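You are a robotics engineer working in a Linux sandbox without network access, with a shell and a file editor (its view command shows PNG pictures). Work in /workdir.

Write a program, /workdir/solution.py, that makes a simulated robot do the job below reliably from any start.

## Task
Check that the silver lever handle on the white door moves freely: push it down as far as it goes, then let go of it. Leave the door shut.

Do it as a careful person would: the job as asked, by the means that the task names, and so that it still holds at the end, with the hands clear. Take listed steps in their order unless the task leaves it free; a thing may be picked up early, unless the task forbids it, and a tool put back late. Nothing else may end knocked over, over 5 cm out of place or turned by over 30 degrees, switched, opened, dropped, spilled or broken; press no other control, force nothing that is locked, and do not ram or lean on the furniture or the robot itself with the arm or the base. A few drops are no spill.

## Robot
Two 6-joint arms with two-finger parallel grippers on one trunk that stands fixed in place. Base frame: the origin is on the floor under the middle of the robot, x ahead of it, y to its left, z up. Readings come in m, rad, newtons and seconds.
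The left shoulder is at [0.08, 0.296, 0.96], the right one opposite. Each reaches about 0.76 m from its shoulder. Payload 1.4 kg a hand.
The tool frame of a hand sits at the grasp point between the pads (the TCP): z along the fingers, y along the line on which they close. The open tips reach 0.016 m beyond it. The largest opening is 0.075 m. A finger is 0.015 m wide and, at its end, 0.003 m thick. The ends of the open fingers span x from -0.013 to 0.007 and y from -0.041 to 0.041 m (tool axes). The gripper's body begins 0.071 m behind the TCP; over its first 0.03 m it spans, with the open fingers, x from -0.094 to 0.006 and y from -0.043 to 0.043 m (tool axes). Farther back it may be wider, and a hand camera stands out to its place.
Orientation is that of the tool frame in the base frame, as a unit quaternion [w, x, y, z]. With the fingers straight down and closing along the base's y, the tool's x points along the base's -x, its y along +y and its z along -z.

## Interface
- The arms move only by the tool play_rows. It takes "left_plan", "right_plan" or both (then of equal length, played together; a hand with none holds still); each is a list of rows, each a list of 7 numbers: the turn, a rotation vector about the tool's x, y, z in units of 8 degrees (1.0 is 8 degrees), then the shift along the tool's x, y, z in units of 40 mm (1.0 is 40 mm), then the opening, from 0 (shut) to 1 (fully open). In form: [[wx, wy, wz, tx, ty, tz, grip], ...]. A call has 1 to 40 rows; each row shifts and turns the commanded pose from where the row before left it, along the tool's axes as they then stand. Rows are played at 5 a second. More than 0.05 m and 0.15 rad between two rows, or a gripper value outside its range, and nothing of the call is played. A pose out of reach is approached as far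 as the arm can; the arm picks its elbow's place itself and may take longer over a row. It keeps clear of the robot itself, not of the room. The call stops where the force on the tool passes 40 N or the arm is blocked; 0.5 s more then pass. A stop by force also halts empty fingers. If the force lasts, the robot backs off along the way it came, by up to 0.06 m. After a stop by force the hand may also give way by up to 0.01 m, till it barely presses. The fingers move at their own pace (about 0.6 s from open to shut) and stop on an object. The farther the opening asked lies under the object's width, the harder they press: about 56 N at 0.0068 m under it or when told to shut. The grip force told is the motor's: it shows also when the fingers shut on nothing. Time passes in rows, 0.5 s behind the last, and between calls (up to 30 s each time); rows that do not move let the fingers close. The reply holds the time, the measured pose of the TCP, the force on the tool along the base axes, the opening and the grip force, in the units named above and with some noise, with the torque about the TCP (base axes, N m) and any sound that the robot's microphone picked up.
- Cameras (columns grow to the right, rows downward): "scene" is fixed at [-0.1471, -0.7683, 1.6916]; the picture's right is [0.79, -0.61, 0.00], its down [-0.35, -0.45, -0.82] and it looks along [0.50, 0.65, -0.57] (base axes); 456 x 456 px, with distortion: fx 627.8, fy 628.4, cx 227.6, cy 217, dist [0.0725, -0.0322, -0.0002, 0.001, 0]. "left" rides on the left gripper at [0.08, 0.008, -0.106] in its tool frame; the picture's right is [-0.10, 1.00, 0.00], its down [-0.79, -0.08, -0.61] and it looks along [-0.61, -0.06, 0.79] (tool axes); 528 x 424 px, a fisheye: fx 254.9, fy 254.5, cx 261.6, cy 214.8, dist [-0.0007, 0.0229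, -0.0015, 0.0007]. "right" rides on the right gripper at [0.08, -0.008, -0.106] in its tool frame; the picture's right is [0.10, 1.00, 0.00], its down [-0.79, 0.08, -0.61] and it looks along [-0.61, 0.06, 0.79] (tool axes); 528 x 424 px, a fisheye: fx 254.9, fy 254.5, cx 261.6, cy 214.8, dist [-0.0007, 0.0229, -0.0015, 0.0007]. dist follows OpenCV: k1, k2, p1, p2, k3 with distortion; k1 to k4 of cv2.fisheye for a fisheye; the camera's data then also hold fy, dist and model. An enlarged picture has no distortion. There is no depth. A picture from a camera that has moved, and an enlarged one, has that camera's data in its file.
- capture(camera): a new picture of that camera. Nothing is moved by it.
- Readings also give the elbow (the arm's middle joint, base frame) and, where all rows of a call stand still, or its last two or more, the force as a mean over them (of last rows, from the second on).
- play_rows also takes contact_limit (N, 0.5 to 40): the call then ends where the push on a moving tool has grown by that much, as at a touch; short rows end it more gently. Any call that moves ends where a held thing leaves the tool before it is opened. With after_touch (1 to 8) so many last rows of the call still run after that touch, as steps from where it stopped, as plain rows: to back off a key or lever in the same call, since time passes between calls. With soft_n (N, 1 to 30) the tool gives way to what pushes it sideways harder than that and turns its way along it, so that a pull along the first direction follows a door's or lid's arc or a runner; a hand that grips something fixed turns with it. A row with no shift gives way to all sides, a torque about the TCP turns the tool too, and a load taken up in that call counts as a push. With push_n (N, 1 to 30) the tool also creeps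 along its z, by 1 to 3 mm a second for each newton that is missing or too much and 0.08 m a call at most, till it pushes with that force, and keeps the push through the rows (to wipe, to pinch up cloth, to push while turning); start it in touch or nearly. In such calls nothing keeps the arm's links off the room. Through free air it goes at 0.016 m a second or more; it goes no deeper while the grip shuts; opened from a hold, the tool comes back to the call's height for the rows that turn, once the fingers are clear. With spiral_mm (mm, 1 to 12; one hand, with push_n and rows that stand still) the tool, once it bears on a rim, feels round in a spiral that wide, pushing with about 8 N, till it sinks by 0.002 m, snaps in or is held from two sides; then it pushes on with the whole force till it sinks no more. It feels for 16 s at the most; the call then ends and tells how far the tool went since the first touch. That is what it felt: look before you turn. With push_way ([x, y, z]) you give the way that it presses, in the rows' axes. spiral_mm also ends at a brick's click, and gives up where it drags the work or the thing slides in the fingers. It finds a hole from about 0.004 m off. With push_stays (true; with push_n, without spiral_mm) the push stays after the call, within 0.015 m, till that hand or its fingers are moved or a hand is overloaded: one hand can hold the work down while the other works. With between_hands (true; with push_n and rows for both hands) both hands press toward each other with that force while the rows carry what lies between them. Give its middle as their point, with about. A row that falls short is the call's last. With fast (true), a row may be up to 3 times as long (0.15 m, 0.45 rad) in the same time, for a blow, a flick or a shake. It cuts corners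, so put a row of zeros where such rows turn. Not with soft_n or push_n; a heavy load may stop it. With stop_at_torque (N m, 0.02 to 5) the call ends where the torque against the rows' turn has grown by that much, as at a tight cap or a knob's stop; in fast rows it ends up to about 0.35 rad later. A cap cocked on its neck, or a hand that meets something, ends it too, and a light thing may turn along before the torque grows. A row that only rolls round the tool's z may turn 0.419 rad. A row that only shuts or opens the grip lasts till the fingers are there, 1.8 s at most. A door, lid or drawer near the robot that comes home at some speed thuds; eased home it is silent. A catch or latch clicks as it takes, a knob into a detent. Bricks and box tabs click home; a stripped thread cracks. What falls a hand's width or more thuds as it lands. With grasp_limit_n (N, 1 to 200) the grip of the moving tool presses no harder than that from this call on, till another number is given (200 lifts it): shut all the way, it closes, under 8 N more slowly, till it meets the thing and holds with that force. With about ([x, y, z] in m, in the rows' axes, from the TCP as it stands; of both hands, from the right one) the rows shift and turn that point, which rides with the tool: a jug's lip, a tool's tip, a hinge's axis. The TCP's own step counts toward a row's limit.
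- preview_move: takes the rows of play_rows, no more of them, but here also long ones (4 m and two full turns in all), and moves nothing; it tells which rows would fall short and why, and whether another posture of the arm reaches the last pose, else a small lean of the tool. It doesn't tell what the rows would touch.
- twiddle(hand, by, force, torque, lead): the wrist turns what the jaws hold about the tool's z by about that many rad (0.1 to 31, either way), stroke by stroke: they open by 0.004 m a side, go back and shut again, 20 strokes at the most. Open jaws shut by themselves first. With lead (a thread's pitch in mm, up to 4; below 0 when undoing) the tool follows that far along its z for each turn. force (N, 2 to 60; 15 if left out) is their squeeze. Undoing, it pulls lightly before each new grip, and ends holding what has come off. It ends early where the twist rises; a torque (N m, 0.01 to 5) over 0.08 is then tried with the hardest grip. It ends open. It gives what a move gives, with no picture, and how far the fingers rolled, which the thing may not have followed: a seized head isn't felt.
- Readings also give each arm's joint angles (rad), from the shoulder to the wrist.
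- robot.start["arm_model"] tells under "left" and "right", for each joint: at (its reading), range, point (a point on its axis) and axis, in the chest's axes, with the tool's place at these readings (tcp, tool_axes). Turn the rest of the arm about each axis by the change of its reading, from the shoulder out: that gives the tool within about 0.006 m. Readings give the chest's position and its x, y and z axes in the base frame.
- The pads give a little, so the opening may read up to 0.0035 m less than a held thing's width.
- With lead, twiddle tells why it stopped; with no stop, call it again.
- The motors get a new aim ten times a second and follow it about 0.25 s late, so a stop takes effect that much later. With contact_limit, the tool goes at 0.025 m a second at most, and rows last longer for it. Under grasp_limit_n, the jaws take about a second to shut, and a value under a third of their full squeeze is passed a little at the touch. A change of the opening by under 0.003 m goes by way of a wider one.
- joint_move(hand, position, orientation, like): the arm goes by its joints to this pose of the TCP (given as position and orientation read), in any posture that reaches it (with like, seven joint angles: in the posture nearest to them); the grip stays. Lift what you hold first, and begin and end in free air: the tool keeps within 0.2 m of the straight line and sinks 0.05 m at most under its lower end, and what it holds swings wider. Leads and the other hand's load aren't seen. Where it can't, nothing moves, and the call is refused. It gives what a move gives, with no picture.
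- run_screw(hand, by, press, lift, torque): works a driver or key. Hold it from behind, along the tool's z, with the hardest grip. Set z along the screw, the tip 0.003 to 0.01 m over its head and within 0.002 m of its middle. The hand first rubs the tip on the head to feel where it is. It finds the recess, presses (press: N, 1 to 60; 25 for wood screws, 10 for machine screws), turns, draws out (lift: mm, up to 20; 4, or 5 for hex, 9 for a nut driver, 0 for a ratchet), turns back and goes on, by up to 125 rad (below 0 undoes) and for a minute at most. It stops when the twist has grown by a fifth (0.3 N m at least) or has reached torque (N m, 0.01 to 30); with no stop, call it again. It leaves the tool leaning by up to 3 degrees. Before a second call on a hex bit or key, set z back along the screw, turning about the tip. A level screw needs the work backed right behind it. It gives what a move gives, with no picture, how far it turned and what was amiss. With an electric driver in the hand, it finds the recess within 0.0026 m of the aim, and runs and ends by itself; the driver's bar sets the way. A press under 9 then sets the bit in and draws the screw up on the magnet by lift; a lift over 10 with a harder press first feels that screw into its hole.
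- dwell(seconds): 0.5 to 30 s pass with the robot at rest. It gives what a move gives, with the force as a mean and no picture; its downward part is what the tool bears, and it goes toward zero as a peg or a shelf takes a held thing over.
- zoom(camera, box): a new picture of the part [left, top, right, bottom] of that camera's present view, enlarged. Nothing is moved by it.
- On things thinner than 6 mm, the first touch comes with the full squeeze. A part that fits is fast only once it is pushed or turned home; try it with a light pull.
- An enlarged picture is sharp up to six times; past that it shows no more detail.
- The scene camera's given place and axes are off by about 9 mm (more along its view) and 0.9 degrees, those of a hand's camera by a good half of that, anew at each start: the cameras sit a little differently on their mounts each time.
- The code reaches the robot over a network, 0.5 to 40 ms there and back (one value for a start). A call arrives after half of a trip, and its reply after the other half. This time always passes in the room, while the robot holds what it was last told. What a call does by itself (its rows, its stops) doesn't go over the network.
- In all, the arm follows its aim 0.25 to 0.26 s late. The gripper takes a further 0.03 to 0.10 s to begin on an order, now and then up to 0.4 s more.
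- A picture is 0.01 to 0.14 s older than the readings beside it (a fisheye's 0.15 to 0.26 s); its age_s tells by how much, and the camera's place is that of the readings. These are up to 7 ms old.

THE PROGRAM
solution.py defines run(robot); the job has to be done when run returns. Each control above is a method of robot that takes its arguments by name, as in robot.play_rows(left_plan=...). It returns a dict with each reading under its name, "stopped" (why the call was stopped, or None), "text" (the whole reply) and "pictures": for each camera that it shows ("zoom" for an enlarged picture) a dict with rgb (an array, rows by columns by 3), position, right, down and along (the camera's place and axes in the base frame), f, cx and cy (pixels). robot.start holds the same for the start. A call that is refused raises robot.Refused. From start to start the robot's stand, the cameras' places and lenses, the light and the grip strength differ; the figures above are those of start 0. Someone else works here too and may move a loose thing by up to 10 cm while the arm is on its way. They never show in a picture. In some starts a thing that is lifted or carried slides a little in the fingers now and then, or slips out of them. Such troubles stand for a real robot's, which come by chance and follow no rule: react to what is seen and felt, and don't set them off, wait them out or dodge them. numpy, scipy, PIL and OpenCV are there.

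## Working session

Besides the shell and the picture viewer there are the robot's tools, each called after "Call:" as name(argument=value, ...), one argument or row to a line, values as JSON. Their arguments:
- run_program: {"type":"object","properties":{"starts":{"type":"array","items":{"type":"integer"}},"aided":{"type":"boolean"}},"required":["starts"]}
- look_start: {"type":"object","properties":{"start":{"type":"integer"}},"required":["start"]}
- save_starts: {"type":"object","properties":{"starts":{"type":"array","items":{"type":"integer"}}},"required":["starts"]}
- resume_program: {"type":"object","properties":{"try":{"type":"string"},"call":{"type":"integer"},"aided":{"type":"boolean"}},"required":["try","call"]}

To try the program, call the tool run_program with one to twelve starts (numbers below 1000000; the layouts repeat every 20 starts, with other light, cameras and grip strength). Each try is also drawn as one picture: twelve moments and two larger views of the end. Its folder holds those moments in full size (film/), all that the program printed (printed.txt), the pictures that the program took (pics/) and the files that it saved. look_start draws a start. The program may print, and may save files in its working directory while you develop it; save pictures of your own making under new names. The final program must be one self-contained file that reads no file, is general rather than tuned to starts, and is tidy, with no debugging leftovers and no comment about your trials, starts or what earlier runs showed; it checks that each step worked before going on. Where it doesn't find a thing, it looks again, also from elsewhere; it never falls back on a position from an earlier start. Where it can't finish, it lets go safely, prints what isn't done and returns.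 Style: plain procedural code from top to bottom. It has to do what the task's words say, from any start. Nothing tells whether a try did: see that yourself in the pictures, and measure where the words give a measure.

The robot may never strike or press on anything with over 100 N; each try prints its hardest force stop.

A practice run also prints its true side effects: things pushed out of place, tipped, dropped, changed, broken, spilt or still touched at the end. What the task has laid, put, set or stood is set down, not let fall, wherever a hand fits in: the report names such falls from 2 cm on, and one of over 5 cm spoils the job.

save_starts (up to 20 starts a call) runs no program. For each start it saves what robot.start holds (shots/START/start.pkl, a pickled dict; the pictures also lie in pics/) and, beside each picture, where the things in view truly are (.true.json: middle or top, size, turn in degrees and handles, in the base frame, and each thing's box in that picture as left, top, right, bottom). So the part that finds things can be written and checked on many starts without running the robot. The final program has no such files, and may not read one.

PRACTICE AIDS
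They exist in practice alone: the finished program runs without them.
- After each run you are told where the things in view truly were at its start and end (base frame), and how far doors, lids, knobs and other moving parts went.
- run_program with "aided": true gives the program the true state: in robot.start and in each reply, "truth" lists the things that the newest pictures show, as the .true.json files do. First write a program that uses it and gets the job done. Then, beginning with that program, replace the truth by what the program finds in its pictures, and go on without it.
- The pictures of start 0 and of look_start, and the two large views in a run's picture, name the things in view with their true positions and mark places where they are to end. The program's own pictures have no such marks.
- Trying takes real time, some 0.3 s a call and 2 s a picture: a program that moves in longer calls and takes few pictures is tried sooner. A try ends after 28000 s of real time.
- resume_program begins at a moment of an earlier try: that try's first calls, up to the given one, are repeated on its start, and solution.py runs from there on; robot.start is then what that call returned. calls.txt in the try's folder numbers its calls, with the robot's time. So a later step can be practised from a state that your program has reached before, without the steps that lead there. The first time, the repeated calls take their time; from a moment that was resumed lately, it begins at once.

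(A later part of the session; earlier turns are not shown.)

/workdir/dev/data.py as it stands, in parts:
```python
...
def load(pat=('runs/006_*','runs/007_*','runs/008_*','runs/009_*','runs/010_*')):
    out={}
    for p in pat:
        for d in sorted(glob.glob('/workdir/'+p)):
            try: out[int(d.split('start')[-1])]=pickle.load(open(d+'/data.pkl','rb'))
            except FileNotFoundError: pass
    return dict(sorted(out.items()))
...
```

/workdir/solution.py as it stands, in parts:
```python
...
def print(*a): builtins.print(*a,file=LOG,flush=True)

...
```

```bash
cd /workdir; cat > dev/sol.py <<'EOF'
"""Push a door's lever handle down to its stop, let it back up, and leave the door shut.

A lever is a dict: "at" (where its spindle meets the door), "axes" (columns: right, up and
out of the door), "side" (-1 if its bar points left, 1 if right) and "angle" (rad, pushed down).
"""
import itertools

import cv2
import numpy as np
from scipy.ndimage import map_coordinates
from scipy.spatial.transform import Rotation

HAND = "right"
UP = np.array([0.0, 0.0, 1.0])

# The handle's shape in the lever's axes (m).
PLATE = np.array([[-0.0201, -0.09, 0.006], [0.0201, -0.09, 0.006],
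                  [0.0201, 0.0564, 0.006], [-0.0201, 0.0564, 0.006]])
KEYHOLE, KEYHOLE_RADIUS = np.array([0.0, -0.0564, 0.006]), 0.004
BAR = np.array([[0.015, 0.0, 0.0582], [0.0604, 0.003, 0.0584], [0.115, -0.005, 0.0535]])
BAR_RADIUS = 0.0075
KEYHOLE_PART, PARTS = 4, 8

# How far a lever may be from its guess: shift (3, m), turn (3, rad), its own angle (rad).
DOUBT_SCENE = np.array([0.04, 0.04, 0.04, 0.015, 0.015, 0.15, 1e-4])
DOUBT_FAR = np.array([0.025, 0.025, 0.025, 0.08, 0.08, 0.08, 1e-4])
DOUBT_NEAR = np.array([0.012, 0.012, 0.012, 0.04, 0.04, 0.04, 1e-4])
DOUBT_TURNED = np.array([0.012, 0.012, 0.012, 0.04, 0.04, 0.04, 0.15])
GOOD_FIT = 0.45

# Places of the TCP: along the bar, above the spindle, out of the door (m).
FAR = np.array([0.05, -0.03, 0.22])
NEAR = np.array([0.06, 0.0, 0.125])
HIGH = np.array([0.08, 0.04, 0.11])
OVER = np.array([0.08, 0.04, 0.051])
TOUCH = np.array([0.08, 0.015, 0.051])
TIPS_UP = np.radians(8)  # gives reach, and makes the fingers bear toward the door


# ---------------------------------------------------------------- geometry

def unit(v):
    return v / np.linalg.norm(v, axis=-1, keepdims=True)


def turn(rotation_vector):
    return Rotation.from_rotvec(rotation_vector).as_matrix()


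def turn_of(matrix):
    return Rotation.from_matrix(matrix).as_rotvec()


def upright(outward):
    """The axes of an upright door that faces this way."""
    outward = unit(outward * [1, 1, 0])
    return np.column_stack([np.cross(UP, outward), UP, outward])


def spot(lever, place):
    """The base-frame point of a place given along the bar, up and out of the door."""
    return lever["at"] + (np.asarray(place) * [lever["side"], 1, 1]) @ lever["axes"].T


def middle(lever):
    return spot(lever, [0.04, -0.015, 0.02])


def moved(lever, change):
    """The lever shifted, turned about its middle and pushed down by these seven numbers."""
    rotation, centre = turn(change[3:6]), middle(lever)
    return dict(lever, at=centre + change[:3] + rotation @ (lever["at"] - centre),
                axes=rotation @ lever["axes"], angle=lever["angle"] + change[6])


def project(camera, points):
    d = points - camera["position"]
    x, y, z = d @ camera["right"], d @ camera["down"], d @ camera["along"]
    k = camera.get("dist", np.zeros(4))
    if camera.get("model") == "fisheye":
        r = np.hypot(x, y) + 1e-9
        a = np.arctan2(r, z)
        scale = a * (1 + k[0] * a**2 + k[1] * a**4 + k[2] * a**6 + k[3] * a**8) / r
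    else:
        z = np.maximum(z, 1e-3)
        r2 = np.minimum((x * x + y * y) / (z * z), 1.0)
        scale = (1 + k[0] * r2 + k[1] * r2 * r2) / z
    return np.stack([camera["cx"] + camera["f"] * scale * x,
                     camera["cy"] + camera.get("fy", camera["f"]) * scale * y], -1)


# ---------------------------------------------------------------- seeing the lever

def outline(lever, camera):
    """Pixels on the handle's edges, their normals (toward the plain side) and their parts."""
    eye = (camera["position"] - lever["at"]) @ lever["axes"]
    pieces = []  # points, direction of the edge, direction of its plain side, part
    for i, count in enumerate((8, 14, 8, 14)):
        a, b = PLATE[i], PLATE[(i + 1) % 4]
        points = a + np.linspace(0.08, 0.92, count)[:, None] * (b - a)
        pieces.append((points, unit(b - a), unit(PLATE[(i + 2) % 4] - b), i))
    w = np.arange(10) * np.pi / 5
    radial = np.column_stack([np.cos(w), np.sin(w), 0 * w])
    pieces.append((KEYHOLE + KEYHOLE_RADIUS * radial, radial[:, [1, 0, 2]] * [-1, 1, 0], radial,
                   KEYHOLE_PART))
    bar = BAR @ turn([0, 0, -lever["angle"]]).T * [lever["side"], 1, 1]
    for a, b in zip(bar, bar[1:]):
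        along = unit(b - a)
        across = unit(np.cross(along, a - eye))
        centres = a + np.linspace(0.06, 0.94, 8)[:, None] * (b - a)
        pieces.append((centres + BAR_RADIUS * across, along, across, 5))
        pieces.append((centres - BAR_RADIUS * across, along, -across, 6))
    bulge = np.cross(across, along) * np.sign(along @ (eye - b))
    w = np.linspace(-0.7, 0.7, 7)[:, None]
    pieces.append((b + BAR_RADIUS * (np.sin(w) * across + np.cos(w) * bulge),
                   np.cos(w) * across - np.sin(w) * bulge, along, 7))
    local = np.hstack([[p, p + 1e-4 * edge, p + 1e-4 * plain] for p, edge, plain, _ in pieces])
    pixels, ahead, aside = project(camera, lever["at"] + local @ lever["axes"].T)
    normals = unit(ahead - pixels)[:, ::-1] * [1, -1]
    normals *= np.sign(((aside - pixels) * normals).sum(1, keepdims=True))
    return pixels, normals, np.concatenate([[part] * len(p) for p, _, _, part in pieces])


def aimed_view(picture, lever, size, metres_a_pixel):
    """The picture as seen by an undistorted camera that looks straight at the lever."""
    sight = middle(lever) - picture["position"]
    along = unit(sight)
    right = unit(np.cross(along, lever["axes"][:, 1]))
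    view = dict(position=picture["position"], along=along, right=right, down=np.cross(along, right),
                f=np.linalg.norm(sight) / metres_a_pixel, cx=size / 2, cy=size / 2)
    slope = (np.arange(size) - size / 2) / view["f"]
    rays = along + slope[None, :, None] * right + slope[:, None, None] * view["down"]
    source = project(picture, picture["position"] + rays).astype(np.float32)
    grey = picture["rgb"].astype(np.float32).mean(2)
    view["inside"] = ((source > 1) & (source < np.array(grey.shape[::-1]) - 2)).all(2)
    view["grey"] = cv2.remap(grey, source, None, cv2.INTER_CUBIC, borderMode=cv2.BORDER_REPLICATE)
    down, across = np.gradient(cv2.GaussianBlur(view["grey"], (0, 0), 0.8))
    view["slopes"] = across * view["inside"], down * view["inside"]
    return view


def match(view, guesses, reach):
    """Slide each guess over the view; gives (score, lever where it fits best), the best first."""
    gx, gy = view["slopes"]
    maps = []  # edges of twelve directions, then small dark spots
    for w in np.arange(12) * np.pi / 12:
        edge = np.abs(gx * np.cos(w) + gy * np.sin(w)) - 1.5 * np.abs(gy * np.cos(w) - gx * np.sin(w))
        edge = np.maximum(edge, 0)
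        maps.append(edge / (edge + 4))
    around = cv2.morphologyEx(view["grey"], cv2.MORPH_CLOSE, np.ones((7, 7)))
    maps.append(np.clip(1 - (view["grey"] + 5) / (np.maximum(around, 0) + 5), 0, 1) * view["inside"])
    maps = [cv2.dilate(m.astype(np.float32), np.ones((3, 3))) for m in maps]
    maps = np.array([cv2.GaussianBlur(m, (0, 0), 0.7) - 0.7 * cv2.blur(m, (21, 21)) for m in maps])
    size, span = maps.shape[1], 2 * reach + 1
    maps = np.pad(maps, ((0, 0), (reach, reach), (reach, reach)))
    found = []
    for guess in guesses:
        pixels, normals, parts = outline(guess, view)
        kinds = np.round(np.arctan2(normals[:, 1], normals[:, 0]) / np.pi * 12).astype(int) % 12
        kinds[parts == KEYHOLE_PART] = 12
        pixels[parts == KEYHOLE_PART] = pixels[parts == KEYHOLE_PART].mean(0)
        corners = np.clip(np.round(pixels), 0, size - 1).astype(int)
        scores = sum(maps[k, j:j + span, i:i + span] for (i, j), k in zip(corners, kinds))
        _, score, _, best = cv2.minMaxLoc(scores / len(kinds))
        dx, dy = (np.array(best) - reach) / view["f"]
        swing = turn(np.arctan(dx) * view["down"] - np.arctan(dy) * view["right"])
        at = view["position"] + swing @ (guess["at"] - view["position"])
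        found.append((score, dict(guess, at=at, axes=swing @ guess["axes"])))
    return sorted(found, key=lambda item: -item[0])


def nearest_edges(view, pixels, normals, reach):
    """For each outline pixel, the way to a clean edge along its normal and how clean it is."""
    steps = np.arange(-reach - 1, reach + 6.01, 0.5)
    line = pixels[:, None] + steps[None, :, None] * normals[:, None]
    gx, gy = (map_coordinates(g, [line[..., 1], line[..., 0]], order=1) for g in view["slopes"])
    nx, ny = normals[:, :1], normals[:, 1:]
    edge = np.maximum(np.abs(gx * nx + gy * ny) - np.abs(gx * ny - gy * nx), 0)
    i = np.arange(2, len(steps) - 12)
    beyond = np.mean([edge[:, i + k] for k in range(5, 12)], 0)
    peak = (edge[:, i] >= edge[:, i - 1]) & (edge[:, i] >= edge[:, i + 1])
    clean = peak * np.maximum(edge[:, i] - beyond, 0) / (edge[:, i] + beyond + 2)
    best = np.argmax(clean * np.exp(-0.25 * (steps[i] / reach) ** 2), 1)
    return steps[i[best]], clean[np.arange(len(pixels)), best]


def refine(view, rough, guess, doubt):
    """Draw a roughly placed lever onto the view's edges; gives (quality, lever)."""
    change = np.r_[middle(rough) - middle(guess), turn_of(rough["axes"] @ guess["axes"].T),
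                   rough["angle"] - guess["angle"]]
    for reach in (9, 6, 4, 3, 2):
        pixels, normals, _ = outline(moved(guess, change), view)
        gaps, clean = nearest_edges(view, pixels, normals, reach)
        jacobian = 100 * np.column_stack([
            ((outline(moved(guess, change + nudge), view)[0] - pixels) * normals).sum(1)
            for nudge in np.diag(doubt / 100)])
        step = np.zeros(7)
        for _ in range(6):
            weights = clean / (1 + (3 * (gaps - jacobian @ step) / reach) ** 2)
            step = np.linalg.solve(jacobian.T @ (weights[:, None] * jacobian) + np.eye(7),
                                   jacobian.T @ (weights * gaps) - change / doubt)
        change = change + step * doubt
    lever = moved(guess, change)
    pixels, normals, parts = outline(lever, view)
    clean = nearest_edges(view, pixels, normals, 1.5)[1]
    return np.mean([clean[parts == part].mean() for part in range(PARTS)]), lever


def fit(picture, guess, doubt):
    """Find the lever near a guess, coarse to fine; gives (quality, lever)."""
    random = np.random.default_rng(0)
    rough = guess
    for count, spread, reach in ((150, 1.5, 60), (80, 0.6, 20)):
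        tries = [moved(rough, doubt * random.uniform(-spread, spread, 7)) for _ in range(count)]
        found = match(aimed_view(picture, rough, 260, 0.0018), [rough] + tries, reach)
        rough = found[0][1]
    view = aimed_view(picture, rough, 320, 0.0008)
    return max((refine(view, lever, guess, doubt) for _, lever in found[:5]), key=lambda item: item[0])


def search(picture):
    """The likeliest levers anywhere in a picture, at a handle's height and in the arm's reach."""
    found = []
    for place in itertools.product(np.arange(0.35, 0.9, 0.13), np.arange(-0.78, 0.8, 0.13),
                                   (0.88, 1.01, 1.14)):
        place = np.array(place)
        pixel = project(picture, place)
        shown = (pixel > 0).all() and (pixel < picture["rgb"].shape[1::-1]).all()
        if not shown or np.linalg.norm(place[:2] - [0.08, -0.3]) > 0.95:
            continue
        sight = unit(place - picture["position"])
        guesses = []
        for yaw, side, farther in itertools.product(np.radians(np.arange(-60, 61, 20)), (-1, 1),
                                                    (0.0, -0.05, 0.05)):
            lever = dict(at=place, axes=upright(-np.array([np.cos(yaw), np.sin(yaw), 0])),
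                         side=side, angle=0.0)
            if lever["axes"][:, 2] @ sight < -0.3:
                guesses.append(dict(lever, at=2 * place - middle(lever) + farther * sight))
        if guesses:
            found += match(aimed_view(picture, guesses[0], 220, 0.002), guesses, 45)[:1]
    likely = []
    for _, lever in sorted(found, key=lambda item: -item[0]):
        pixel = project(picture, middle(lever))
        if all(np.linalg.norm(pixel - project(picture, middle(other))) > 15 for other in likely):
            likely.append(dict(lever, axes=upright(lever["axes"][:, 2])))
    return likely[:4]


def look(robot, camera, guess, doubt):
    """The lever as a camera sees it now, near a guess; None if it isn't there."""
    picture = robot.capture(camera=camera)["pictures"][camera]
    fits = [fit(picture, guess, doubt)]
    centre = fits[0][1] if fits[0][0] > GOOD_FIT else guess
    pixels = outline(centre, picture)[0]
    margin = 0.3 * np.ptp(pixels, axis=0).max()
    limit = np.array(picture["rgb"].shape[1::-1]) - 1
    low, high = np.clip([pixels.min(0) - margin, pixels.max(0) + margin], 0, limit).astype(int)
    if (high - low).min() > 30:
        enlarged = robot.zoom(camera=camera, box=low.tolist() + high.tolist())["pictures"]["zoom"]
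        fits.append(fit(enlarged, guess, doubt))
    quality, lever = max(fits, key=lambda item: item[0])
    return lever if quality > GOOD_FIT else None


# ---------------------------------------------------------------- moving the hand

def read_pose(reading):
    w, x, y, z = reading[HAND + "_orientation"]
    return np.array(reading[HAND + "_position"]), Rotation.from_quat([x, y, z, w]).as_matrix()


def move(robot, arm, position, axes, stride=0.012):
    """Go straight to a pose with the fingers shut, and settle. False if the move was stopped.

    arm holds the commanded pose ("aim", "aim_axes") and what was last read ("at", "force").
    """
    shift, twist = position - arm["aim"], turn_of(arm["aim_axes"].T @ axes)
    count = int(max(np.linalg.norm(shift) / stride, np.linalg.norm(twist) / 0.09)) + 1
    rows = []
    for i in range(count):
        tool = arm["aim_axes"] @ turn(twist * i / count)
        rows.append(np.r_[twist / count / np.radians(8), shift @ tool / count / 0.04, 0].tolist())
    rows += [[0.0] * 7] * 2
    arm["aim"], arm["aim_axes"] = position, axes
    for first in range(0, len(rows), 40):
        reading = robot.play_rows(**{HAND + "_plan": rows[first:first + 40]})
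        arm["at"], arm["force"] = read_pose(reading)[0], np.array(reading[HAND + "_force"])
        if reading["stopped"]:
            arm["aim"], arm["aim_axes"] = read_pose(reading)
            return False
    return True


def facing(door_axes, tips_up):
    """Tool axes with the fingers toward a door and the camera underneath."""
    right, up, outward = door_axes.T
    return turn(tips_up * right) @ np.column_stack([-up, -right, -outward])


def go(robot, arm, lever, place, stride=0.012):
    return move(robot, arm, spot(lever, place), facing(lever["axes"], TIPS_UP), stride)


def hand_on_arc(arm, lever):
    """The TCP round the spindle: the angle it has pushed the bar to, its radius and its depth."""
    along, up, out = (arm["at"] - lever["at"]) @ lever["axes"] * [lever["side"], 1, 1]
    return np.arctan2(-up, along) + np.arctan2(TOUCH[1], TOUCH[0]), np.hypot(along, up), out


def arc_axes(lever, angle):
    """The ways along the bar, off its top and out of the door, with the bar at this angle."""
    right, up, outward = lever["axes"].T
    swing = turn(-lever["side"] * max(angle, 0.0) * outward)
    return swing @ right * lever["side"], swing @ up, outward


def lag(arm, lever):
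    """How far the command lies below the hand: the soft arm's push grows with it."""
    return (arm["at"] - arm["aim"]) @ arc_axes(lever, hand_on_arc(arm, lever)[0])[1]


def arc_step(robot, arm, lever, tool, rise, inward):
    """Move the command a step round the spindle, with the fingers rolled to lie flat on the bar."""
    angle, radius, _ = hand_on_arc(arm, lever)
    along, off, outward = arc_axes(lever, angle)
    centring = 0.5 * (np.hypot(*TOUCH[:2]) - radius) if angle > 0 else 0.0
    position = arm["aim"] + rise * off + centring * along - inward * outward
    rolled = tool @ turn([0, 0, lever["side"] * max(angle, 0.0)])
    return move(robot, arm, position, rolled, 0.005)


# ---------------------------------------------------------------- the steps of the job

def find_lever(robot, arm):
    """Search the scene camera's view; failing that, turn the hand about and use its camera too."""
    home = arm["at"]
    for yaw in (None, 0.0, 0.7, -0.7):
        if yaw is not None:
            ahead = upright(-np.array([np.cos(yaw), np.sin(yaw), 0]))
            move(robot, arm, home + 0.1 * UP, facing(ahead, -0.3), 0.03)
        for camera in ("scene",) if yaw is None else ("scene", HAND):
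            for guess in search(robot.capture(camera=camera)["pictures"][camera]):
                lever = look(robot, camera, guess, DOUBT_SCENE if camera == "scene" else DOUBT_FAR)
                if lever:
                    return dict(lever, axes=upright(lever["axes"][:, 2]))
    return None


def look_from(robot, arm, lever, place, doubt, stride=0.012):
    """The lever as the hand's camera sees it from a place, or else from others beside it."""
    for aside in ([0, 0, 0], [0.04, -0.03, 0.03], [-0.04, 0.02, 0.03]):
        if go(robot, arm, lever, place + aside, stride):
            seen = look(robot, HAND, lever, doubt)
            if seen:
                return seen
    return None


def push_down(robot, arm, lever, tool):
    """Push along the arc till more push brings no more travel: "stop", "missed" or "stuck"."""
    angles, inward = [], 0.0
    for _ in range(32):
        if not arc_step(robot, arm, lever, tool, -0.01, inward):
            angles = []
        angles.append(hand_on_arc(arm, lever)[0])
        if angles[-1] > np.radians(70):
            return "missed"
        stalled = len(angles) > 3 and angles[-1] - angles[-4] < np.radians(2.5)
        if stalled and angles[-1] > np.radians(20):
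            return "stop"
        if lag(arm, lever) > 0.13:
            break
        # Under load the arm strains toward the door: ease that off, but never so far as to pull.
        inward = -np.clip(0.00015 * (arm["force"] @ lever["axes"][:, 2] - 6), 0, 0.002)
    return "stuck"


def let_up(robot, arm, lever, tool):
    """Rise with the bar and off it, always edging toward the door, which is unlatched meanwhile."""
    deepest = hand_on_arc(arm, lever)[2]
    for _ in range(24):
        angle, _, depth = hand_on_arc(arm, lever)
        if angle < np.radians(-14):
            return True
        deepest = min(deepest, depth)
        springing_back = 0.015 * (0.03 + 2 * max(lag(arm, lever), 0))
        slack = 0.00015 * (4 - arm["force"] @ lever["axes"][:, 2])
        inward = max(springing_back + slack, 0) + depth - deepest if angle > 0 else 0.0
        arc_step(robot, arm, lever, tool, 0.015, inward)
    return False


def work_lever(robot, arm, seen, door_axes, ajar):
    """From in front of the lever: push it down, let it up and draw back. True if it met its stop."""
    if not (go(robot, arm, seen, HIGH) and go(robot, arm, seen, OVER, 0.006)):
        return False
    tool = arm["aim_axes"]
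    # The hand's true tilt differs from its reading, but it travels along the room's own axes.
    lever = dict(seen, axes=door_axes)
    lever["at"] = lever["at"] + spot(seen, OVER) - spot(lever, OVER)
    outcome = push_down(robot, arm, lever, tool)
    down = None
    if outcome == "stop":
        down = look(robot, HAND, dict(seen, angle=hand_on_arc(arm, lever)[0]), DOUBT_TURNED)
    if outcome != "missed":
        if ajar:
            move(robot, arm, arm["aim"] - ajar * door_axes[:, 2], arm["aim_axes"], 0.002)
        let_up(robot, arm, lever, tool)
    move(robot, arm, arm["aim"] + 0.08 * door_axes[:, 2], tool)
    if down is None or down["angle"] < np.radians(20):
        print("The lever was not seen at its stop; the push ended as:", outcome)
        return False
    print("The lever went down to its stop, at about %.0f degrees." % np.degrees(down["angle"]))
    return True


def run(robot):
    home, home_axes = read_pose(robot.start)
    arm = dict(at=home, aim=home, aim_axes=home_axes, force=np.zeros(3))

    lever = find_lever(robot, arm)
    if lever is None:
        print("Not done: no lever handle was found.")
        return
    door_axes = lever["axes"]

    shut = look_from(robot, arm, lever, FAR, DOUBT_FAR, 0.025)
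    shut = shut and look_from(robot, arm, shut, NEAR, DOUBT_NEAR)
    if shut is None:
        print("Not done: the hand's camera does not see the lever.")
        move(robot, arm, home, home_axes, 0.025)
        return

    seen, pushed, ajar = shut, False, 0.0
    for _ in range(3):
        pushed = work_lever(robot, arm, dict(seen, angle=0.0), door_axes, ajar) or pushed
        seen = look_from(robot, arm, dict(seen, angle=0.0), NEAR, DOUBT_TURNED)
        if seen is None:
            break
        gap = (middle(seen) - middle(shut)) @ door_axes[:, 2]
        ajar = gap if gap > 0.005 else 0.0
        if pushed and not ajar:
            break

    go(robot, arm, seen or shut, FAR)
    move(robot, arm, home, home_axes, 0.025)
    if not pushed:
        print("Not done: the lever was not taken to its stop.")
    if seen is None:
        print("Not checked: the lever and the door could not be seen afterwards.")
    elif ajar:
        print("Not done: the door stands ajar by about %.0f mm." % (1000 * ajar))
    elif seen["angle"] > np.radians(8):
        print("The lever does not move freely: it did not come back up.")
    elif pushed:
        print("Done: the lever moves freely and is back up; the door is shut.")
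EOF
cat > dev/wrap.py <<'EOF'


import pickle as _pk, time as _time
_LOG=open('log.txt','w'); _PICS=[]; _T={}
def _log(*a): print(*a,file=_LOG,flush=True)
_fit=fit
def fit(picture,guess,doubt):
    q,l=_fit(picture,guess,doubt)
    _PICS.append((picture,guess,doubt,q,l))
    _log('fit',picture.get('model','zoom'),'q=%.2f ang=%.1f'%(q,np.degrees(l['angle'])),'at',l['at'].round(4),'d',((middle(l)-middle(guess))@l['axes']*1e3).round(1),'rot',np.degrees(turn_of(guess['axes'].T@l['axes'])).round(1),'side',l['side'])
    return q,l
_arc=arc_step
def arc_step(robot,arm,lever,tool,rise,inward):
    ok=_arc(robot,arm,lever,tool,rise,inward)
    a,r,d=hand_on_arc(arm,lever)
    _log('arc %+.0f in=%.1f a=%.1f r=%.1f dep=%.1f lag=%.1f Fn=%.1f Fz=%.1f'%(rise*1e3,inward*1e3,np.degrees(a),r*1e3,d*1e3,lag(arm,lever)*1e3,arm['force']@lever['axes'][:,2],arm['force'][2]),_T.get('door lever'),_T.get('door'),'J3=%.2f'%_T['J'][3])
    return ok
class _R:
    def __init__(s,r): s.r=r; s.start=r.start; s.Refused=r.Refused
    def __getattr__(s,n):
        def f(**k):
            o=getattr(s.r,n)(**k)
            for x in o.get('truth') or []: _T[x['name']]=x['now']
            if n=='play_rows':
                _T['J']=o['right_joint angles']
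                if len(k['right_plan'])>6: _log('move',o['t'],o['right_position'],o['right_force'],'J3=%.2f'%_T['J'][3])
                if o['stopped']: _log('STOP',o['stopped'])
                for line in o['text'].split('\n'):
                    if not line.startswith(('t:','left','right_','chest','right joints')): _log('TEXT',line)
            return o
        return f
_run=run
def run(robot):
    try: _run(_R(robot))
    finally: _pk.dump(_PICS,open('fits.pkl','wb'))
EOF
cd dev; cat > t3.py <<'EOF'
import pickle,json,sys,time,numpy as np
from sol import *
from multiprocessing import Pool
cv2.setNumThreads(1)
def one(i):
    d=pickle.load(open(f'../shots/{i}/start.pkl','rb')); pic=d['pictures']['scene']
    L=json.load(open(f'../shots/{i}/pics/000_scene.true.json'))['things'][0]
    t0=time.time(); c=search(pic); dt=time.time()-t0
    out=f'{i} {dt:.1f}s'
    for l in c:
        e=np.linalg.norm(project(pic,l['at'])-project(pic,np.array(L['pivot'])))
        q,m=fit(pic,l,DOUBT_SCENE)
        out+=f" | {'OK ' if e<25 and l['side']==-1 else 'no '}q={q:.2f}"
        if l is c[0]: out+=' e=%.0f,%.0f yaw=%.0f,%.0f'%(1e3*np.linalg.norm(l['at']-L['pivot']),1e3*np.linalg.norm(m['at']-L['pivot']),np.degrees(np.arctan2(-l['axes'][1,2],-l['axes'][0,2])),np.degrees(np.arctan2(-m['axes'][1,2],-m['axes'][0,2])))
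    return out
with Pool(2) as p:
    for o in p.imap(one,range(int(sys.argv[1]),int(sys.argv[2]))): print(o,flush=True)
EOF
OMP_NUM_THREADS=1 OPENBLAS_NUM_THREADS=1 python3 t3.py 0 60
```

```text
0 3.5s | OK q=0.61 e=38,13 yaw=42,45 | no q=0.53 | no q=0.35 | no q=0.36
1 2.9s | OK q=0.72 e=30,27 yaw=43,45 | no q=0.54 | no q=0.36 | no q=0.25
2 2.8s | OK q=0.52 e=124,33 yaw=41,46 | no q=0.26 | no q=0.26 | no q=0.47
3 3.4s | OK q=0.58 e=31,19 yaw=41,45 | no q=0.45 | no q=0.27 | no q=0.22
4 3.6s | OK q=0.45 e=28,15 yaw=40,45 | no q=0.39 | no q=0.38 | no q=0.22
5 3.1s | OK q=0.59 e=37,16 yaw=38,45 | no q=0.50 | no q=0.29 | no q=0.33
6 2.9s | OK q=0.73 e=25,18 yaw=41,44 | no q=0.57 | no q=0.40 | no q=0.31
7 4.6s | OK q=0.44 e=6,14 yaw=42,44 | no q=0.41 | no q=0.56 | no q=0.34
8 3.3s | OK q=0.55 e=22,21 yaw=44,44 | no q=0.50 | no q=0.29 | no q=0.35
9 2.6s | OK q=0.68 e=34,26 yaw=40,45 | no q=0.54 | no q=0.33 | no q=0.38
10 3.3s | OK q=0.60 e=28,20 yaw=40,45 | no q=0.29 | no q=0.41 | no q=0.27
11 2.8s | OK q=0.67 e=68,17 yaw=38,45 | no q=0.32 | no q=0.31 | no q=0.29
12 4.5s | OK q=0.65 e=34,21 yaw=41,45 | no q=0.50 | no q=0.34 | no q=0.35
13 3.7s | OK q=0.56 e=183,25 yaw=37,45 | no q=0.24 | no q=0.31 | no q=0.31
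14 4.1s | OK q=0.50 e=12,6 yaw=43,45 | no q=0.43 | no q=0.30 | no q=0.39
15 3.2s | OK q=0.70 e=31,13 yaw=39,45 | no q=0.60 | no q=0.34 | no q=0.34
16 3.4s | OK q=0.50 e=21,15 yaw=60,47 | no q=0.53 | no q=0.35 | no q=0.29
17 3.7s | OK q=0.58 e=32,8 yaw=40,45 | no q=0.39 | no q=0.47 | no q=0.27
18 3.7s | OK q=0.56 e=23,20 yaw=40,46 | no q=0.49 | no q=0.31 | no q=0.33
19 4.1s | OK q=0.65 e=35,35 yaw=42,43 | no q=0.46 | no q=0.34 | no q=0.36
20 4.2s | OK q=0.67 e=29,18 yaw=42,45 | no q=0.54 | no q=0.37 | no q=0.32
21 4.2s | OK q=0.59 e=30,17 yaw=40,45 | no q=0.45 | no q=0.35 | no q=0.22
22 3.6s | OK q=0.73 e=38,18 yaw=39,45 | no q=0.58 | no q=0.22 | no q=0.37
23 3.3s | OK q=0.76 e=35,20 yaw=41,45 | no q=0.59 | no q=0.45 | no q=0.31
24 3.2s | OK q=0.57 e=24,19 yaw=43,45 | no q=0.45 | no q=0.27 | no q=0.41
25 3.7s | OK q=0.60 e=38,20 yaw=41,45 | no q=0.48 | no q=0.34 | no q=0.27
26 3.8s | OK q=0.65 e=28,18 yaw=41,46 | no q=0.52 | no q=0.39 | no q=0.33
27 4.6s | OK q=0.55 e=40,35 yaw=41,45 | no q=0.27 | no q=0.47 | no q=0.29
28 4.9s | OK q=0.65 e=18,16 yaw=43,45 | no q=0.34 | no q=0.53 | no q=0.31
29 4.8s | OK q=0.62 e=42,24 yaw=42,45 | no q=0.57 | no q=0.50 | no q=0.34
30 3.7s | OK q=0.69 e=10,10 yaw=44,44 | no q=0.56 | no q=0.35 | no q=0.40
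31 4.3s | OK q=0.65 e=36,29 yaw=39,45 | no q=0.45 | no q=0.16 | no q=0.32
32 4.4s | OK q=0.61 e=7,10 yaw=43,45 | no q=0.29 | no q=0.25 | no q=0.33
33 7.4s | OK q=0.47 e=34,40 yaw=40,45 | no q=0.38 | no q=0.35 | no q=0.24
34 4.2s | OK q=0.59 e=46,31 yaw=43,46 | no q=0.44 | no q=0.40 | no q=0.39
35 2.3s | OK q=0.73 e=23,12 yaw=44,45 | no q=0.50 | no q=0.28 | no q=0.25
36 5.0s | OK q=0.58 e=113,8 yaw=40,45 | no q=0.37 | no q=0.41 | no q=0.21
37 2.9s | OK q=0.66 e=34,33 yaw=39,44 | no q=0.43 | no q=0.32 | no q=0.29
38 5.2s | OK q=0.61 e=39,16 yaw=44,44 | no q=0.50 | no q=0.37 | no q=0.33
39 4.9s | OK q=0.68 e=32,11 yaw=40,45 | no q=0.51 | no q=0.36 | no q=0.35
40 4.1s | OK q=0.58 e=44,11 yaw=41,45 | no q=0.48 | no q=0.27 | no q=0.30
41 4.3s | OK q=0.62 e=18,21 yaw=44,44 | no q=0.49 | no q=0.35 | no q=0.27
42 4.9s | OK q=0.69 e=16,13 yaw=44,45 | no q=0.35 | no q=0.50 | no q=0.26
43 3.6s | OK q=0.64 e=35,31 yaw=41,46 | no q=0.48 | no q=0.32 | no q=0.29
44 3.1s | OK q=0.62 e=30,20 yaw=39,45 | no q=0.45 | no q=0.27 | no q=0.29
45 5.3s | OK q=0.65 e=34,24 yaw=41,45 | no q=0.45 | no q=0.26 | no q=0.28
46 3.1s | OK q=0.61 e=32,16 yaw=42,45 | no q=0.49 | no q=0.36 | no q=0.35
47 3.9s | OK q=0.56 e=111,25 yaw=36,45 | no q=0.36 | no q=0.35 | no q=0.65
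48 5.1s | OK q=0.56 e=82,37 yaw=39,45 | no q=0.46 | no q=0.28 | no q=0.31
49 4.8s | OK q=0.65 e=35,8 yaw=41,45 | no q=0.55 | no q=0.52 | no q=0.29
50 3.8s | OK q=0.67 e=57,40 yaw=43,44 | no q=0.55 | no q=0.44 | no q=0.38
51 5.2s | OK q=0.53 e=115,19 yaw=40,45 | no q=0.26 | no q=0.39 | no q=0.22
52 4.4s | OK q=0.63 e=49,24 yaw=44,45 | no q=0.40 | no q=0.29 | no q=0.36
53 4.1s | OK q=0.73 e=20,23 yaw=43,44 | no q=0.58 | no q=0.48 | no q=0.33
54 5.0s | OK q=0.56 e=33,17 yaw=40,44 | no q=0.31 | no q=0.24 | no q=0.26
55 4.9s | OK q=0.59 e=19,27 yaw=43,44 | no q=0.47 | no q=0.47 | no q=0.31
56 5.1s | OK q=0.51 e=28,19 yaw=40,46 | no q=0.28 | no q=0.24 | no q=0.33
57 4.0s | OK q=0.68 e=45,34 yaw=39,44 | no q=0.50 | no q=0.35 | no q=0.21
58 6.9s | OK q=0.42 e=32,19 yaw=40,46 | no q=0.32 | no q=0.19 | no q=0.28
59 3.0s | OK q=0.55 e=115,21 yaw=40,46 | no q=0.30 | no q=0.26 | no q=0.25
```

```bash
cd /workdir; python3 - <<'EOF'
s=open('dev/sol.py').read()
s=s.replace("""    return np.mean([clean[parts == part].mean() for part in range(PARTS)]), lever
""","""    by_part = [clean[parts == part].mean() for part in range(PARTS)]
    return np.sqrt(np.mean(by_part[:KEYHOLE_PART + 1]) * np.mean(by_part[KEYHOLE_PART + 1:])), lever
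""")
open('dev/sol.py','w').write(s)
EOF
cat dev/sol.py dev/wrap.py > solution.py
```

```text
(no output)
```

Call:
run_program(
  starts=[9,11,12],
  aided=true,
)

```text
start 9: the program ran to its end; ended at 91 s after 56 calls; force stops 0; side effects: none; picture: runs/010_start9/film.png
truly, at the start (base frame, m): door lever middle [0.675, 0.125, 1.021], turned to -0.0 degrees (shut 0.0, open 40.0); door middle [0.471, 0.33, 0.999], turned to 0.0 degrees (shut 0.0, open 100.0)
truly, at the end (base frame, m): door lever middle [0.675, 0.125, 1.021], turned to -0.0 degrees (shut 0.0, open 40.0); door middle [0.471, 0.33, 0.999], turned to -0.0 degrees (shut 0.0, open 100.0)
truly, parts that move: door lever turns from 0 (shut) to 40 (open) degrees: -0 at the start, -0 to 40 on the way, -0 at the end; door turns from 0 (shut) to 100 (open) degrees: 0 at the start, 0 to 0 on the way, -0 at the end; light switch rocker turns from -7 (shut) to 7 (open) degrees: 7 at the start, 7 to 7 on the way, 7 at the end
The lever went down to its stop, at about 39 degrees.
Done: the lever moves freely and is back up; the door is shut.

start 11: the program ran to its end; ended at 81 s after 50 calls; force stops 0; side effects: none; picture: runs/010_start11/film.png
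truly, at the start (base frame, m): door lever middle [0.71, 0.09, 1.021], turned to -0.0 degrees (shut 0.0, open 40.0); door middle [0.506, 0.294, 0.999], turned to 0.0 degrees (shut 0.0, open 100.0)
truly, at the end (base frame, m): door lever middle [0.71, 0.09, 1.021], turned to -0.0 degrees (shut 0.0, open 40.0); door middle [0.506, 0.294, 0.999], turned to -0.0 degrees (shut 0.0, open 100.0)
truly, parts that move: door lever turns from 0 (shut) to 40 (open) degrees: -0 at the start, -0 to 40 on the way, -0 at the end; door turns from 0 (shut) to 100 (open) degrees: 0 at the start, 0 to 0 on the way, -0 at the end; light switch rocker turns from -7 (shut) to 7 (open) degrees: 7 at the start, 7 to 7 on the way, 7 at the end
The lever went down to its stop, at about 41 degrees.
Done: the lever moves freely and is back up; the door is shut.

start 12: the program ran to its end; ended at 84 s after 54 calls; force stops 0; side effects: none; picture: runs/010_start12/film.png
truly, at the start (base frame, m): door lever middle [0.746, 0.125, 1.021], turned to -0.0 degrees (shut 0.0, open 40.0); door middle [0.542, 0.33, 0.999], turned to 0.0 degrees (shut 0.0, open 100.0)
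truly, at the end (base frame, m): door lever middle [0.745, 0.125, 1.021], turned to -0.0 degrees (shut 0.0, open 40.0); door middle [0.541, 0.329, 0.999], turned to 0.0 degrees (shut 0.0, open 100.0)
truly, parts that move: door lever turns from 0 (shut) to 40 (open) degrees: -0 at the start, -0 to 40 on the way, -0 at the end; door turns from 0 (shut) to 100 (open) degrees: 0 at the start, 0 to 0 on the way, 0 at the end; light switch rocker turns from -7 (shut) to 7 (open) degrees: 7 at the start, 7 to 7 on the way, 7 at the end
The lever went down to its stop, at about 26 degrees.
Done: the lever moves freely and is back up; the door is shut.
```

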